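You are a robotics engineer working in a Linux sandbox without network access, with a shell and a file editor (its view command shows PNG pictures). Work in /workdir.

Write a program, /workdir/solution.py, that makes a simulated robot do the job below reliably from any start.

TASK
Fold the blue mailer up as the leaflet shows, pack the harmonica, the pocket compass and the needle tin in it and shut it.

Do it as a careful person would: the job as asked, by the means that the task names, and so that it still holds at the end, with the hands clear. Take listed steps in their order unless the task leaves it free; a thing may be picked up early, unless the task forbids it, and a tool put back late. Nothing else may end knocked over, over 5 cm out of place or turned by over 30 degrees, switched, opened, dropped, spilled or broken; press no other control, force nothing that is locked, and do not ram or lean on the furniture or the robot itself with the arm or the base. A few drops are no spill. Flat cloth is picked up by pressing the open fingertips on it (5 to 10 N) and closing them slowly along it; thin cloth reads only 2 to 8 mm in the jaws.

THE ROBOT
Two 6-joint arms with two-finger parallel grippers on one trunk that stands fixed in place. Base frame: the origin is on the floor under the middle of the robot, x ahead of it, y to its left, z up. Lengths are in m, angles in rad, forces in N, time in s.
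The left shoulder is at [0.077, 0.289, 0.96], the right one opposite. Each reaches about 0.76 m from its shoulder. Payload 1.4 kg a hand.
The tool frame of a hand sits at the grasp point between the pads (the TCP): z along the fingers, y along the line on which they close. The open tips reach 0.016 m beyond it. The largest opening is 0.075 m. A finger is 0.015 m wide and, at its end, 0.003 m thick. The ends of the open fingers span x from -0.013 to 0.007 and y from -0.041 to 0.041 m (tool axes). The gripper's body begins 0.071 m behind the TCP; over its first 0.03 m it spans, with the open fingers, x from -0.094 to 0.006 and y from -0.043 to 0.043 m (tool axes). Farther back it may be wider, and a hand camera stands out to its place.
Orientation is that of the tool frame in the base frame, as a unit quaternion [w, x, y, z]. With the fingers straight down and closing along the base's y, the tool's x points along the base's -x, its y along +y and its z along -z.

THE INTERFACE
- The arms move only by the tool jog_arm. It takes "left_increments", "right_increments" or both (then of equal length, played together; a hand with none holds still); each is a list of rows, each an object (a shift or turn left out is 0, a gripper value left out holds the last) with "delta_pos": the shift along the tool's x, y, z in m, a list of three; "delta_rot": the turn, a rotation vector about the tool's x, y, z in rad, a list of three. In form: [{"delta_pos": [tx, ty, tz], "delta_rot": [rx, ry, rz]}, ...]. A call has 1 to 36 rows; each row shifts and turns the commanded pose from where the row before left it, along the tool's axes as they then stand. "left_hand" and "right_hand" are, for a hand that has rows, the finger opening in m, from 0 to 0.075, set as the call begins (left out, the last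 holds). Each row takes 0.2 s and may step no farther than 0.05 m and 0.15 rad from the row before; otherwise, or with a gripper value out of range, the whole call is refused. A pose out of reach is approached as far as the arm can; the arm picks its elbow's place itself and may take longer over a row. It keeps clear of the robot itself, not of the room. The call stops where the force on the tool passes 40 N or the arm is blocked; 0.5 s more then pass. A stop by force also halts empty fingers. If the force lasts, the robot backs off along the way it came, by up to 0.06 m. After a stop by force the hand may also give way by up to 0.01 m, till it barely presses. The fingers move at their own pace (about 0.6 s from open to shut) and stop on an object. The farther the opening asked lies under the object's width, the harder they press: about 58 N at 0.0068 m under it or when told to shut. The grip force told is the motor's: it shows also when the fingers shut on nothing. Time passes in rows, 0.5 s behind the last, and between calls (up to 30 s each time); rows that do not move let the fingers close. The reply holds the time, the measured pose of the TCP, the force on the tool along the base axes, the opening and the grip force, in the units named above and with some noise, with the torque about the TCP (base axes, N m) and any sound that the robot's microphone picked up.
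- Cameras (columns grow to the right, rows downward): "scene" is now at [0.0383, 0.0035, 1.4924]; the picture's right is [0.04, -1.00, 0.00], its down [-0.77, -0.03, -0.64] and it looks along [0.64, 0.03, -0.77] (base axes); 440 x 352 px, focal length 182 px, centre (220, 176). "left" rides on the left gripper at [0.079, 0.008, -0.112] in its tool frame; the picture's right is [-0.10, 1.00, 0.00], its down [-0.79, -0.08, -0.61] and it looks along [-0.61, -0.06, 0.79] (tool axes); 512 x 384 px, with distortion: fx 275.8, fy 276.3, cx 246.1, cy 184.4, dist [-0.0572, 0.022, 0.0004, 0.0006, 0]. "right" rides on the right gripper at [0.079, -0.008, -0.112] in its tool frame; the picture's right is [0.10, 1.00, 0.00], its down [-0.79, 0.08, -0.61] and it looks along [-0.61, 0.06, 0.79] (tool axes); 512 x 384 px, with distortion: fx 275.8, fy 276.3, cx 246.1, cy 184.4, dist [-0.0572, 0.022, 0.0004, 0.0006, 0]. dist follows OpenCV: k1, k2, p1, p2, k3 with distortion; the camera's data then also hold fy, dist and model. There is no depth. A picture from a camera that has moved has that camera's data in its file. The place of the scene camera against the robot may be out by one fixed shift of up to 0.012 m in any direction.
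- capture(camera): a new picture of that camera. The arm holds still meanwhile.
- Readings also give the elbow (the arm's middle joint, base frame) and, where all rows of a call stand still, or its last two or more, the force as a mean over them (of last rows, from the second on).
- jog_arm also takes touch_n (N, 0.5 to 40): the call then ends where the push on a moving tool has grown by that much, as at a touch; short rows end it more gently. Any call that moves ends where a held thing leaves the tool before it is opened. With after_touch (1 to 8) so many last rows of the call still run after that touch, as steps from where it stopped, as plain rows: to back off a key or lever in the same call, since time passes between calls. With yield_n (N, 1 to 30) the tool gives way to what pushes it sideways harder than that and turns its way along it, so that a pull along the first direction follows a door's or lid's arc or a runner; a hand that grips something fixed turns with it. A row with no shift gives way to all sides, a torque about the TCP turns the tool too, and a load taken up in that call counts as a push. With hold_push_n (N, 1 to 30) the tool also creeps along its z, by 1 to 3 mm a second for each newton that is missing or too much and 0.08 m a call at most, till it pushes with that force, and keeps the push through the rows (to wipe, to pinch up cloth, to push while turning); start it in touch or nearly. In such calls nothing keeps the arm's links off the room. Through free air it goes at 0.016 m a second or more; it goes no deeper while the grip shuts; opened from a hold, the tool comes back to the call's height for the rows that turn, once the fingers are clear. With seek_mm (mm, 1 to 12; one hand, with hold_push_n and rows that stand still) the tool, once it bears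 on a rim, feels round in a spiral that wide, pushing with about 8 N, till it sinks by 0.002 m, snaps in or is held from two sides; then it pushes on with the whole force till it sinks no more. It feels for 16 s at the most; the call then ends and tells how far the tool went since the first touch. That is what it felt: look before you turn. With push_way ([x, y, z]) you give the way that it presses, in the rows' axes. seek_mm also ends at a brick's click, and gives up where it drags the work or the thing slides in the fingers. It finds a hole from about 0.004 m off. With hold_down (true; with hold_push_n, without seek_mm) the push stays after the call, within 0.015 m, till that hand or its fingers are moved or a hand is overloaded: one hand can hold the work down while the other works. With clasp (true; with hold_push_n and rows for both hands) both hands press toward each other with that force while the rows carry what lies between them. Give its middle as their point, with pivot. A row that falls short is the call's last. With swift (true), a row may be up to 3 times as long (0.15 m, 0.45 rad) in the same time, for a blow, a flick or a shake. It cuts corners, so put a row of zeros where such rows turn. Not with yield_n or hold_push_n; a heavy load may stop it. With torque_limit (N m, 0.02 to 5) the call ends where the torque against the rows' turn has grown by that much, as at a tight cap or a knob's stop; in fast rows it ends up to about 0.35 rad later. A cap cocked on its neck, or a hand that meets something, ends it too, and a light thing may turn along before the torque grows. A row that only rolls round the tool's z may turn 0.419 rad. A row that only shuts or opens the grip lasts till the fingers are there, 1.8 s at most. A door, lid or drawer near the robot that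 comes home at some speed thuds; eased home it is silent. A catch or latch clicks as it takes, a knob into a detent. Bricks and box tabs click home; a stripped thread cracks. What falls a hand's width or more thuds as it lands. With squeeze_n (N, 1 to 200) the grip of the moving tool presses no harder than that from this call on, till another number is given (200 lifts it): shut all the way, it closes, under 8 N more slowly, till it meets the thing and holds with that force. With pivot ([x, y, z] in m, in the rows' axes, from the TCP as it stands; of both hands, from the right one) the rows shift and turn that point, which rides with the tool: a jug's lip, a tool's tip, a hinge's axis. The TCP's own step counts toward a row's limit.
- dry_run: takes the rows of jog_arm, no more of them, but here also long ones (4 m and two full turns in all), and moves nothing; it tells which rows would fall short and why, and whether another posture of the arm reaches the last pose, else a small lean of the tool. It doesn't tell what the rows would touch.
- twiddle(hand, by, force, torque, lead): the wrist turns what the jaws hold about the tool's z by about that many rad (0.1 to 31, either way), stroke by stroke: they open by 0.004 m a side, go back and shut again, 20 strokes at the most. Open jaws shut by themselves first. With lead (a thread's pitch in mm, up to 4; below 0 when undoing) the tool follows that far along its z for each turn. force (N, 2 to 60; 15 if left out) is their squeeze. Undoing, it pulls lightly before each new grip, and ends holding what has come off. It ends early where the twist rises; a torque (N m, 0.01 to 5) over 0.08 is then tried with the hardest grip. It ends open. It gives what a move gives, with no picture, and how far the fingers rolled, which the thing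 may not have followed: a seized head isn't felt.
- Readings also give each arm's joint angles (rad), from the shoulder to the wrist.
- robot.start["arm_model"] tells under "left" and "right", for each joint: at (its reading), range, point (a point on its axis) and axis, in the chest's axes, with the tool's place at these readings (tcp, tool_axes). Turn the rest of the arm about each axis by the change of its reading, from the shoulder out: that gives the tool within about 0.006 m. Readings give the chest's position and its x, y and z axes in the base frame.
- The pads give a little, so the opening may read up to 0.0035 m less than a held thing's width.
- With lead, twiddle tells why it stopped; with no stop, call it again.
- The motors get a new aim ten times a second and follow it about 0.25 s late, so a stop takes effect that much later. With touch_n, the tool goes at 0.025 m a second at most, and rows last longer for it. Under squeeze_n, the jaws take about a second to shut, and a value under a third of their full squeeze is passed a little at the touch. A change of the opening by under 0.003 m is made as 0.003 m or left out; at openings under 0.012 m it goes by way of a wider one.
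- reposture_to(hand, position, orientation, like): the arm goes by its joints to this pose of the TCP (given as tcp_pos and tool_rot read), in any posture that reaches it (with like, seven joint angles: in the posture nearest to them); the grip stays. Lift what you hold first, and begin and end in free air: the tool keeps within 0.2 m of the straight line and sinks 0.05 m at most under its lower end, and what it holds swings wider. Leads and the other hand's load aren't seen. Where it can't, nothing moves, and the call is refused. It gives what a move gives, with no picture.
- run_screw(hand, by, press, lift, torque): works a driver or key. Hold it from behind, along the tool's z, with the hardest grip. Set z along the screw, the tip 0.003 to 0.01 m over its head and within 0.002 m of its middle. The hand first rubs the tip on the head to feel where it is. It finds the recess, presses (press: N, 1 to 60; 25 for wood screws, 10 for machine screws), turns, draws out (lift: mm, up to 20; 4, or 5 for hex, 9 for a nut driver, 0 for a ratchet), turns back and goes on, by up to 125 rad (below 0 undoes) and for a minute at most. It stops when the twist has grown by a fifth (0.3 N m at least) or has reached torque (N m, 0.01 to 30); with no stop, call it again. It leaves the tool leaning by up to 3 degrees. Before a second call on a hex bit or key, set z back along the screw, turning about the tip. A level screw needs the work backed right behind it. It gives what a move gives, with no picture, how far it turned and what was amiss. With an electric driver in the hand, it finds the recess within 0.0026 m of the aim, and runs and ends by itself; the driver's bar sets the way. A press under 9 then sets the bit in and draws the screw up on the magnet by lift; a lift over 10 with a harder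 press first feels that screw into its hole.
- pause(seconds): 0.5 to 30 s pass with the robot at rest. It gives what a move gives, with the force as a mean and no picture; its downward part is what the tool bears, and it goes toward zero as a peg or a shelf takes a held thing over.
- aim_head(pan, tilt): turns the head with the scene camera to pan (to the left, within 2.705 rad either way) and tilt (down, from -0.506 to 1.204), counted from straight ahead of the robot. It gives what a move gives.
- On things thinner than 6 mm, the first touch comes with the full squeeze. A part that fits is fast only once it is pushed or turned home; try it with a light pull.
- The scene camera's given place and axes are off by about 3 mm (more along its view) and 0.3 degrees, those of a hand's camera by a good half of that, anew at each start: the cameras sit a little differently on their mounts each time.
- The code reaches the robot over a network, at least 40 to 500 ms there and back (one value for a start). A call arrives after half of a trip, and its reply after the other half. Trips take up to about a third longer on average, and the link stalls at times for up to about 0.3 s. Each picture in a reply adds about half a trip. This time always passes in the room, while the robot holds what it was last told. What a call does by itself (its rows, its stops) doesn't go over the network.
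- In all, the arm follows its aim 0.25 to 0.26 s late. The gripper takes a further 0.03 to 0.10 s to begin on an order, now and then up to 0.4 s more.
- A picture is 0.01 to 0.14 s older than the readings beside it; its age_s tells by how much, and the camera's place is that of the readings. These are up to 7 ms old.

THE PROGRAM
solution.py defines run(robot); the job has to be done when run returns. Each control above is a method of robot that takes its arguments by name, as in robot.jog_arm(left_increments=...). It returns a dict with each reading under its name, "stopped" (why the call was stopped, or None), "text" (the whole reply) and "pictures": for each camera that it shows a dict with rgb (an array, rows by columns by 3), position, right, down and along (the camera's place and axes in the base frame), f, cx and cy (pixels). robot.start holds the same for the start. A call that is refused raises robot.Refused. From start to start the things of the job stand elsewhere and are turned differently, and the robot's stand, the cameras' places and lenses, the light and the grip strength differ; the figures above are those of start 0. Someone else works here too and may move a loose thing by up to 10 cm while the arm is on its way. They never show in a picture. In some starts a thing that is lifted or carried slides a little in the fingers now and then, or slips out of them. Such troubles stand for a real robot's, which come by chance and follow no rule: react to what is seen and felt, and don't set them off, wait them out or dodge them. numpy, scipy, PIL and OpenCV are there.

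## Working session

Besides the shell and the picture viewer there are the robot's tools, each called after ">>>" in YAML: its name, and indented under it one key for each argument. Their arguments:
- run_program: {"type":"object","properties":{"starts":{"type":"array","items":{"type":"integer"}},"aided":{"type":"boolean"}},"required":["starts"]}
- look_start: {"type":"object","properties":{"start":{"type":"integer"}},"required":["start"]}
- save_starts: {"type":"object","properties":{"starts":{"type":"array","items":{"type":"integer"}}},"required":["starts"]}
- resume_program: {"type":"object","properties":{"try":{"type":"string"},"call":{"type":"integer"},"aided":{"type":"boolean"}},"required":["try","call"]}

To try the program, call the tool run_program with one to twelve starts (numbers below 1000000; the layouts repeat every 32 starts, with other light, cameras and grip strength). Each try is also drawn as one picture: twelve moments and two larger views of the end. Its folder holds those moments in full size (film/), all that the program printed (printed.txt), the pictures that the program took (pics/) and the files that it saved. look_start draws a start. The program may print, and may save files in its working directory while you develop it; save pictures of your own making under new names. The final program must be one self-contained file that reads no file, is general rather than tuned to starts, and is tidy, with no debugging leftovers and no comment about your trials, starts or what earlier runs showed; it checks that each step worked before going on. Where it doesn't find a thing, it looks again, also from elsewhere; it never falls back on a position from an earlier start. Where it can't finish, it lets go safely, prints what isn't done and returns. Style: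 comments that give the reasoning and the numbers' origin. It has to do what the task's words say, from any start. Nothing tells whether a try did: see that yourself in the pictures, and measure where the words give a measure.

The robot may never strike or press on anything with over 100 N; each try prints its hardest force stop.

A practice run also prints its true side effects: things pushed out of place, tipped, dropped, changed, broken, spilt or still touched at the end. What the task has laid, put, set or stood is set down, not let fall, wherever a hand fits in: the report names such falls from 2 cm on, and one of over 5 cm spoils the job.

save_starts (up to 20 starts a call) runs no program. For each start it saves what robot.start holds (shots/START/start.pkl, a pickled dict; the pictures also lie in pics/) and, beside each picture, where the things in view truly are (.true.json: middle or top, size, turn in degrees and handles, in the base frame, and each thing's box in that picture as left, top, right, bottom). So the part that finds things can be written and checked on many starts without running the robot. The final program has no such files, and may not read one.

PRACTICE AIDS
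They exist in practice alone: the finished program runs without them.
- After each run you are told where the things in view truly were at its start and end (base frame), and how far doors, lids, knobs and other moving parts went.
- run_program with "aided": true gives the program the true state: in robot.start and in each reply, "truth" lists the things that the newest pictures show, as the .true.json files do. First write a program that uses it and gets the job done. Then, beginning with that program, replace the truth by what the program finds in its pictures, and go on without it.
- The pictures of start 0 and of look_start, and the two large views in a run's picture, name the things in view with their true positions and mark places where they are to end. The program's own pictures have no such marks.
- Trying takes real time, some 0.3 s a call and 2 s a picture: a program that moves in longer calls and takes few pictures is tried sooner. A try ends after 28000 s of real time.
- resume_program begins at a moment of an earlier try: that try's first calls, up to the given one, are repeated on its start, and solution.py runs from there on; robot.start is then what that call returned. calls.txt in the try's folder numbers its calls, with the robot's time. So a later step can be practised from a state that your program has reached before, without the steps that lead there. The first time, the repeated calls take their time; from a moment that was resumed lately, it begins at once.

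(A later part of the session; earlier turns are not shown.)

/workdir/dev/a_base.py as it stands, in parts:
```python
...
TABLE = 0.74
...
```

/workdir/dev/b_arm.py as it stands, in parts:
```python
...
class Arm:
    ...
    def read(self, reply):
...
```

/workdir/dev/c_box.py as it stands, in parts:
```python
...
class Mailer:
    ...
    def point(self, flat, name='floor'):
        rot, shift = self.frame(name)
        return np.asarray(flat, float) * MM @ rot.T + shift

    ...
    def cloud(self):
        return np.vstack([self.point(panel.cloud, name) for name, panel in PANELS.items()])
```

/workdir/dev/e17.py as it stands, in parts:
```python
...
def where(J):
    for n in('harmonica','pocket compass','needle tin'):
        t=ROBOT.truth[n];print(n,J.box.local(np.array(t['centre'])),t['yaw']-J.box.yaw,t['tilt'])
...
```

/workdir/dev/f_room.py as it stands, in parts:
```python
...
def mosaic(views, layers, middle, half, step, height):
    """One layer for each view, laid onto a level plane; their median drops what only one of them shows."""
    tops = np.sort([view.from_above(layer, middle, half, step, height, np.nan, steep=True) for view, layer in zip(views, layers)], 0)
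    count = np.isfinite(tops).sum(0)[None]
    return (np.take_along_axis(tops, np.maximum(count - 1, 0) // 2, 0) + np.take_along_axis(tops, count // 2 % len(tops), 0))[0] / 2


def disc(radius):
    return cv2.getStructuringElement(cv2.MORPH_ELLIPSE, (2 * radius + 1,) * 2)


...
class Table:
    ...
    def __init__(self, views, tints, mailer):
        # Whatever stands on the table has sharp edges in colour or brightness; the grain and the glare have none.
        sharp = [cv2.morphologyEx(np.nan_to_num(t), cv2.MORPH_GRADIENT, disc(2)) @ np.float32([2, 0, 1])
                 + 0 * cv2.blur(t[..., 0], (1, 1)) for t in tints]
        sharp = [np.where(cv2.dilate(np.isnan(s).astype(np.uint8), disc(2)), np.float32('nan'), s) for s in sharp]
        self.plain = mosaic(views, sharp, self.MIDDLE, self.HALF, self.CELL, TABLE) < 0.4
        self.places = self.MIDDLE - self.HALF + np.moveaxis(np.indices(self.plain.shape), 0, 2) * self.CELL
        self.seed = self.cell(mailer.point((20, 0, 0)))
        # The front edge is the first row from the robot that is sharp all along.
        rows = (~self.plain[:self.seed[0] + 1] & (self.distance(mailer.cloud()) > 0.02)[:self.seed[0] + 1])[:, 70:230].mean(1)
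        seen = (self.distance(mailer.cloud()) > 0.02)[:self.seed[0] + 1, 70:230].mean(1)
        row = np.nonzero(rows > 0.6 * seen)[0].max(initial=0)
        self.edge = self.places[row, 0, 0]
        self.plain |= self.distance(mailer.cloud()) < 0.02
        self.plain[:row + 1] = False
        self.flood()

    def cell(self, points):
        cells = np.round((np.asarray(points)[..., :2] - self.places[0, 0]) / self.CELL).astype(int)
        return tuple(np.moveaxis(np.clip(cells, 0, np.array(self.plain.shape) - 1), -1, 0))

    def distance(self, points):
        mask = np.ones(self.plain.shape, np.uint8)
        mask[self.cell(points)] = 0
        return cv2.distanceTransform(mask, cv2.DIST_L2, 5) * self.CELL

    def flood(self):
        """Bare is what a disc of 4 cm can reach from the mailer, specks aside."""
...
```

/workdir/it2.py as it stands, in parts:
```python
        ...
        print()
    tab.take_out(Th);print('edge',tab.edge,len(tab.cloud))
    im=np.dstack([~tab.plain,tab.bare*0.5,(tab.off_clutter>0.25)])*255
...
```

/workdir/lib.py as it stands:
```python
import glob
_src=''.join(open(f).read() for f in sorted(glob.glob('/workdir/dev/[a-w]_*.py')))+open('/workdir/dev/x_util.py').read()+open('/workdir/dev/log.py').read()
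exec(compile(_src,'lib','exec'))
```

View /workdir/v/a.png

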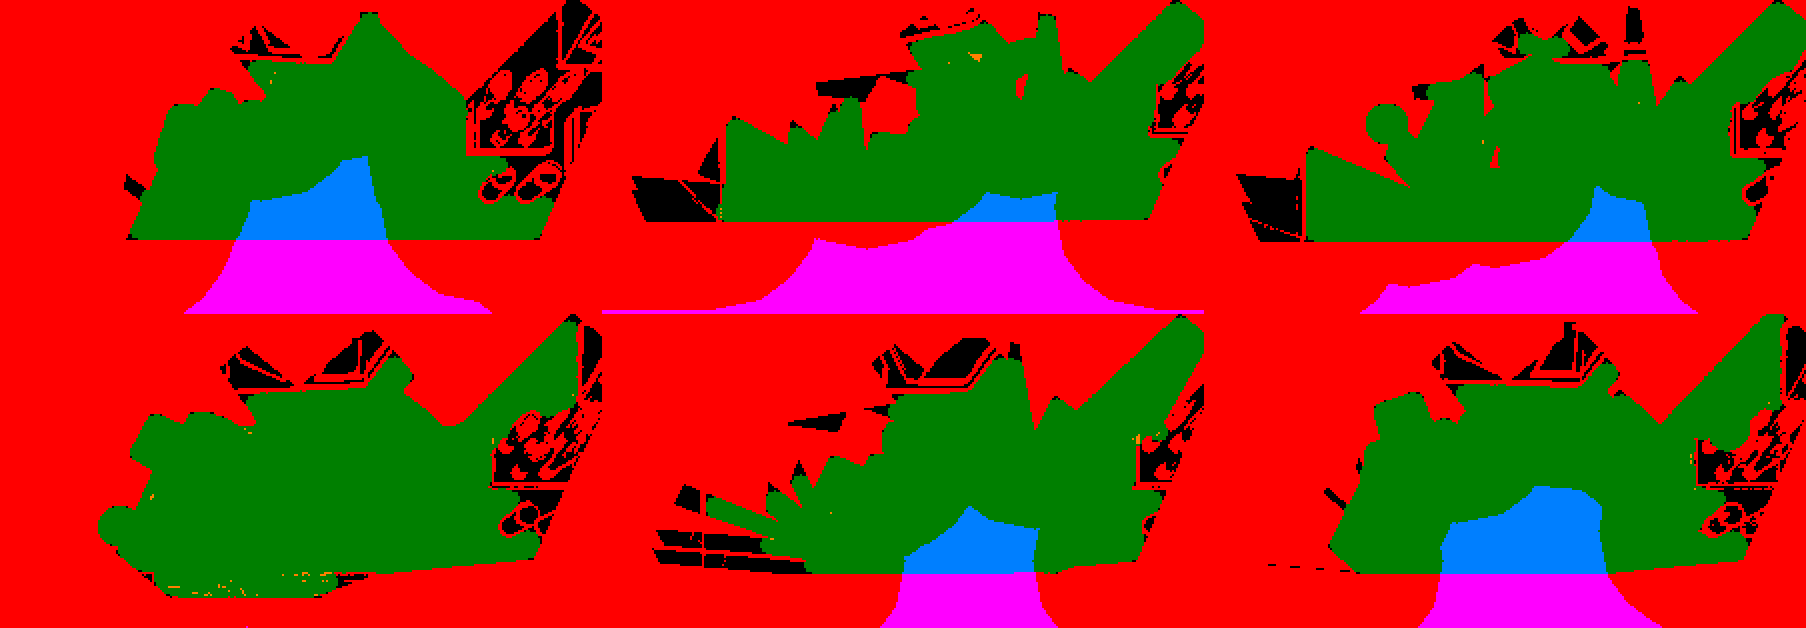

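```bash
cd /workdir && python3 - <<'EOF'
s=open('dev/f_room.py').read()
a=s.index("        # Whatever stands on the table");b=s.index("    def cell(")
s=s[:a]+'''        # Whatever stands on the table has sharp edges in colour or brightness; the grain and the glare have none.
        layers = [np.where(cv2.dilate(np.isnan(t[..., 0]).astype(np.uint8), disc(2)), np.float32('nan'),
                           cv2.morphologyEx(np.nan_to_num(t), cv2.MORPH_GRADIENT, disc(2)) @ np.float32([2, 0, 1])) for t in tints]
        sharp = mosaic(views, layers, self.MIDDLE, self.HALF, self.CELL, TABLE)
        self.places = self.MIDDLE - self.HALF + np.moveaxis(np.indices(sharp.shape), 0, 2) * self.CELL
        self.plain, self.seed = sharp < 0.4, self.cell(mailer.point((20, 0, 0)))
        # The front edge is the first row, from the mailer toward the robot, that is mostly twice as sharp as the grain.
        rows = np.ma.median(np.ma.masked_invalid(sharp[:, 50:250]), 1).filled(1)
        self.rows = rows
        row = np.nonzero(rows[:self.seed[0]] > 2 * rows[self.seed[0]:self.seed[0] + 20].min())[0].max(initial=0)
        self.edge = self.places[row, 0, 0]
        self.plain |= self.distance(mailer.cloud()) < 0.02
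        self.plain[:row + 1] = False
        self.flood()

'''+s[b:]
s=s.replace("mask = np.ones(self.plain.shape, np.uint8)","mask = np.ones(self.places.shape[:2], np.uint8)").replace("np.array(self.plain.shape) - 1","np.array(self.places.shape[:2]) - 1")
open('dev/f_room.py','w').write(s)
EOF
sed -i "s/print('edge',tab.edge,len(tab.cloud))/print('edge',tab.edge,len(tab.cloud),(tab.rows[16:56]*100).astype(int))/" it2.py; python3 it2.py | grep -v "harm\|pock"
```

```text
13 needle 0.54 [-5.  -4.1] -3.0 second 0.37 [ 257 -231] 1.4s | 0.73 [6.  5.9] -7.0
edge 0.29 14400 [12 14 14 19 15 18 18 21 18 18 15 15 18 20 21 20 21 22 27 55 76  7  7  7  7  7  7  8  8  8  8  8  8  7  8  8  9  9  9  8]
25 needle 0.59 [-3.5  2.1] 72.0 second 0.14 [ 305 -579] 1.4s | 0.66 [-2.5  1.1] 60.0
edge 0.33499999999999996 11882 [13 16 15 14 13 13 16 12 13 13 17 15 13 12 11 13 13 14 14 13 13 14 15 16 15 16 15 21 28 56  6  5  5  6  5  5  5  7  7  7]
23 needle 0.72 [-1.4 -0.5] 24.0 second 0.20 [ 494 -441] 1.5s | 0.34 [11.6  1.5] 14.0
edge 0.28500000000000003 13486 [16 18 17 15 15 15 19 14 15 14 15 13 14 15 16 16 17 18 19 73 12  5  5  5  5  5  6  6  6  6  6  6  6  6  6  6  6  6  7  6]
16 needle 0.72 [-1.  -0.8] 3.0 second 0.21 [ 605 -564] 1.4s | 0.99 [-1.   3.2] 5.0
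edge 0.245 16044 [15 14 15 14 16 13 14 17 16 16 30 37 10 10  9  9  9  9  9  9  9  9  9 10  9  9 10 11 10 12 11  9  9 11  9 11 10 10  9 10]
21 needle 0.68 [-2.4  0.2] -14.0 second 0.07 [ 779 -357] 1.4s | 1.15 [ 0.6 -1.8] 0.0
edge 0.245 14054 [10 14 13 11 11 10 13 15 17 15 54 16  5  5  5  6  6  6  6  8  7  7  7  7  7  7  7  8  7  7  8  7  6  7  6  7  6  7  6  7]
2 needle 0.63 [2.6 1.7] 35.0 second 0.16 [ 602 -561] 1.5s | 0.74 [2.6 1.7] 21.0
edge 0.24 16118 [20 18 21 20 19 18 16 16 19 23 62 11 10 10 10 10 10 10 10 10 10 10 11 11 10 11 11 11 11 11 10 10 11 10 11 10 11 10 11 10]
```

View /workdir/v/a.png

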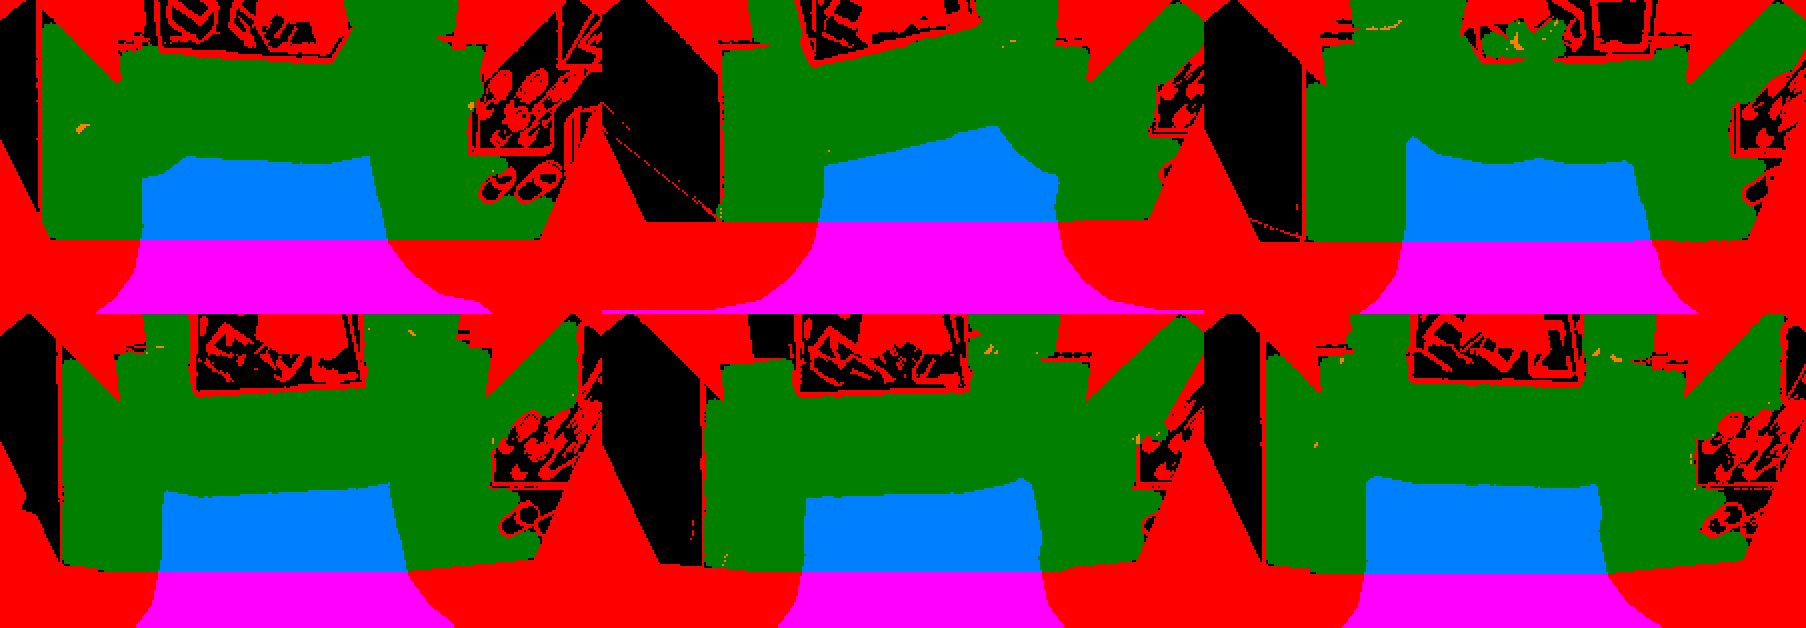

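```bash
cd /workdir && grep -h "press_down\|move_to\|close_on" runs/044*/log.txt runs/050*/log.txt runs/053*/log.txt | cut -c1-110 | head -30; grep -h "scoop\|close_on" runs/037*/log.txt | cut -c1-110 | tail -4; grep -h "roll_in" runs/050*/log.txt | cut -c1-110| tail -12; cat runs/057*/printed.txt | tail -32 | cut -c1-200
```

```text
361 543.0 r L[0 0 0] 29.6 R[0 0 0] 8.0 rest:362<close_on:965<pinch_front:1072
362 544.5 r L[ 0  0 -1] 29.6 R[-1  0  0] 2.4 rest:362<close_on:966<pinch_front:1072
363 545.9 r L[ 0  0 -1] 29.6 R[1 1 5] 2.4 press_down:1082<main:1212
440 660.6 l L[ 1 -1  0] 8.0 R[-1  0  0] 29.6 rest:362<close_on:965<pinch_ear:1150
441 662.1 l L[2 0 1] 2.0 R[0 0 0] 29.6 rest:362<close_on:966<pinch_ear:1150
443 665.6 l L[ 2 -2 10] 2.0 R[ 1  0 -1] 29.6 press_down:1082<main:1218
535 778.8 r L[ 0 -1  0] 30.0 R[1 1 0] 16.4 rest:363<close_on:966<pinch_side:1158
536 780.5 r L[1 0 0] 30.0 R[2 1 0] 8.6 rest:363<close_on:967<pinch_side:1158
537 782.7 r L[ 1 -1  0] 30.0 R[1 2 0] 8.6 carry:978<move_to:1079<main:1233
538 783.6 r L[ 0 -1  0] 30.0 R[1 2 0] 8.6 rest:363<settle:379<move_to:1080
539 784.7 r L[ 1 -1 -1] 30.0 R[1 1 0] 8.6 rest:363<settle:396<move_to:1080
540 785.9 r L[ 1 -1  0] 30.0 R[ 0  0 -2] 8.6 rest:363<settle:396<move_to:1080
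541 787.0 r L[ 1 -1  0] 30.0 R[1 1 1] 8.6 rest:363<settle:396<move_to:1080
553 804.3 r L[ 0  0 -2] 40.0 R[ 0 -1 13] 8.6 press_down:1083<down:1238<tilt_up:1028
704 1032.6 r L[0 0 0] 45.2 R[ 0  1 -1] 8.6 rest:375<close_on:1011<pinch_front:1118
705 1034.5 r L[1 0 1] 45.2 R[0 1 0] 2.8 rest:375<close_on:1012<pinch_front:1118
706 1035.8 r L[0 0 0] 45.2 R[1 1 6] 2.8 press_down:1128<main:1293
757 1108.6 l L[-1  1  0] 11.0 R[ 1  1 -1] 29.8 rest:375<close_on:1011<pinch_front:1118
758 1110.7 l L[-1  0  0] 2.8 R[0 0 0] 29.8 rest:375<close_on:1012<pinch_front:1118
759 1112.0 l L[ 0  1 14] 2.8 R[ 0  1 -1] 29.8 press_down:1128<main:1297
802 1169.6 l L[0 1 4] 2.8 R[ 0  1 -2] 0.0 press_down:1128<main:1300
803 1176.8 l L[0 2 1] 2.8 R[0 1 0] 0.0 carry:1023<move_to:1124<main:1301
804 1177.7 l L[-1  1  1] 2.8 R[ 0  0 -2] 0.0 rest:375<settle:391<move_to:1125
805 1178.8 l L[1 1 2] 2.8 R[ 0  0 -1] 0.0 rest:375<settle:408<move_to:1125
806 1180.0 l L[0 1 2] 2.8 R[0 1 0] 0.0 rest:375<settle:408<move_to:1125
807 1181.1 l L[-1  0  2] 2.8 R[0 0 0] 0.0 rest:375<settle:408<move_to:1125
216 327.8 r L[2 1 0] 0.0 R[ 0 -1 -2] 26.0 scoop:959<main:1130
217 328.7 r L[ 1 -1 -2] 0.0 R[ 1  0 -2] 26.0 rest:362<settle:378<scoop:960
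219 330.2 r L[ 1 -1 -1] 0.0 R[ 1 -1 -1] 8.0 rest:362<close_on:965<scoop:962
220 331.7 r L[ 1 -1  0] 0.0 R[1 0 0] 2.6 rest:362<close_on:966<scoop:962
601 859.5 l L[1 1 2] 37.2 R[ 0  0 13] 8.6 roll_in:1133<main:1241
602 861.3 l L[0 0 1] 21.8 R[-1  0  4] 8.6 roll_in:1134<main:1241
603 863.0 lr L[ 2  0 -2] 21.8 R[-1 -1 14] 8.6 roll_in:1134<main:1241
604 864.2 l L[ 2 -1  0] 21.8 R[-2 -2 14] 8.6 roll_in:1134<main:1241
605 865.7 l L[2 0 0] 8.6 R[-2 -3 15] 8.6 rest:363<roll_in:1136<main:1241
606 867.1 l L[ 3 -2 12] 8.6 R[ 0 -2 15] 8.6 roll_in:1137<main:1241
607 868.4 l L[ 3  0 11] 9.2 R[-1 -1 14] 8.6 rest:363<roll_in:1140<main:1241
608 869.7 l L[1 0 8] 9.2 R[-2 -2 14] 8.6 rest:363<roll_in:1140<main:1241
610 871.4 l L[ 3 -2  6] 9.6 R[-2 -3 14] 8.6 rest:363<roll_in:1140<main:1241
611 872.8 l L[-2  2  4] 9.6 R[-1 -2 14] 8.6 roll_in:1144<main:1241
612 874.1 l L[0 0 0] 30.4 R[-1 -2 14] 8.6 rest:363<roll_in:1145<main:1241
613 876.2 l L[-1  0 -1] 30.4 R[-2 -2 14] 8.6 roll_in:1147<main:1241
bw=91.2 l=57.7 tf=107.2 | [0.424, -0.007, 0.741] -1.0 0 [(array([-59., 139.]), array([0., 0.]))]
bw=91.2 l=57.7 tf=107.1 | [0.424, -0.007, 0.741] -1.0 0 [(array([-10., 123.]), array([0., 0.]))]
bw=91.2 l=57.7 tf=107.1 | [0.424, -0.008, 0.741] -1.0 0 [(array([-22., 110.]), array([-1.2, -1.6]))]
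bw=91.2 l=57.7 tf=107.1 | [0.424, -0.008, 0.741] -1.0 0 [(array([-22., 109.]), array([-1. , -0.7]))]
bw=91.2 l=57.7 tf=107.1 | [0.424, -0.008, 0.741] -1.0 0 [(array([-23., 109.]), array([-1. , -0.3]))]
bw=91.2 l=58.8 tf=106.8 | [0.424, -0.008, 0.741] -1.0 0 [(array([-23., 107.]), array([-1.2, -0.6]))]
bw=91.2 l=63.1 tf=106.1 | [0.424, -0.008, 0.741] -1.0 0 [(array([-26., 101.]), array([-1.4, -1.4]))]
bw=91.2 l=63.7 tf=106.0 | [0.424, -0.008, 0.741] -1.0 0 [(array([-27., 100.]), array([-1.4, -1.4]))]
bw=91.2 l=72.6 tf=102.8 | [0.424, -0.008, 0.741] -1.0 0 [(array([-31.,  89.]), array([-1.4, -2.4]))]
bw=91.2 l=76.1 tf=100.9 | [0.424, -0.008, 0.741] -1.0 0 [(array([-33.,  84.]), array([-1.5, -2.1]))]
bw=91.2 l=81.0 tf=97.6 | [0.424, -0.008, 0.741] -1.0 0 [(array([-34.,  77.]), array([-1.6, -2.1]))]
bw=91.2 l=84.8 tf=94.6 | [0.424, -0.008, 0.741] -1.0 0 [(array([-36.,  72.]), array([-1.8, -1.8]))]
bw=91.2 l=89.7 tf=90.0 | [0.424, -0.008, 0.741] -1.0 0 [(array([-37.,  65.]), array([-1.5, -2. ]))]
bw=91.2 l=91.5 tf=88.1 | [0.424, -0.008, 0.741] -1.0 0 [(array([-36.,  62.]), array([-1.2, -1.9]))]
bw=91.2 l=91.5 tf=88.1 | [0.424, -0.008, 0.741] -1.0 0 [(array([-36.,  62.]), array([-0.7, -2.5]))]
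== checkpoint down call 899 t None
bw=91.2 l=91.5 tf=88.1 | [0.424, -0.008, 0.741] -1.0 0 [(array([-36.,  62.]), array([-0.7, -2.5]))]
bw=91.2 l=91.5 tf=88.1 | [0.424, -0.008, 0.741] -1.0 0 [(array([-37., 117.]), array([0., 0.]))]
bw=91.2 l=91.5 tf=88.1 | [0.424, -0.008, 0.741] -1.0 0 [(array([-37., 117.]), array([0., 0.]))]
bw=91.2 l=91.5 tf=88.1 | [0.424, -0.008, 0.741] -1.0 0 [(array([-37., 117.]), array([0., 0.]))]
```

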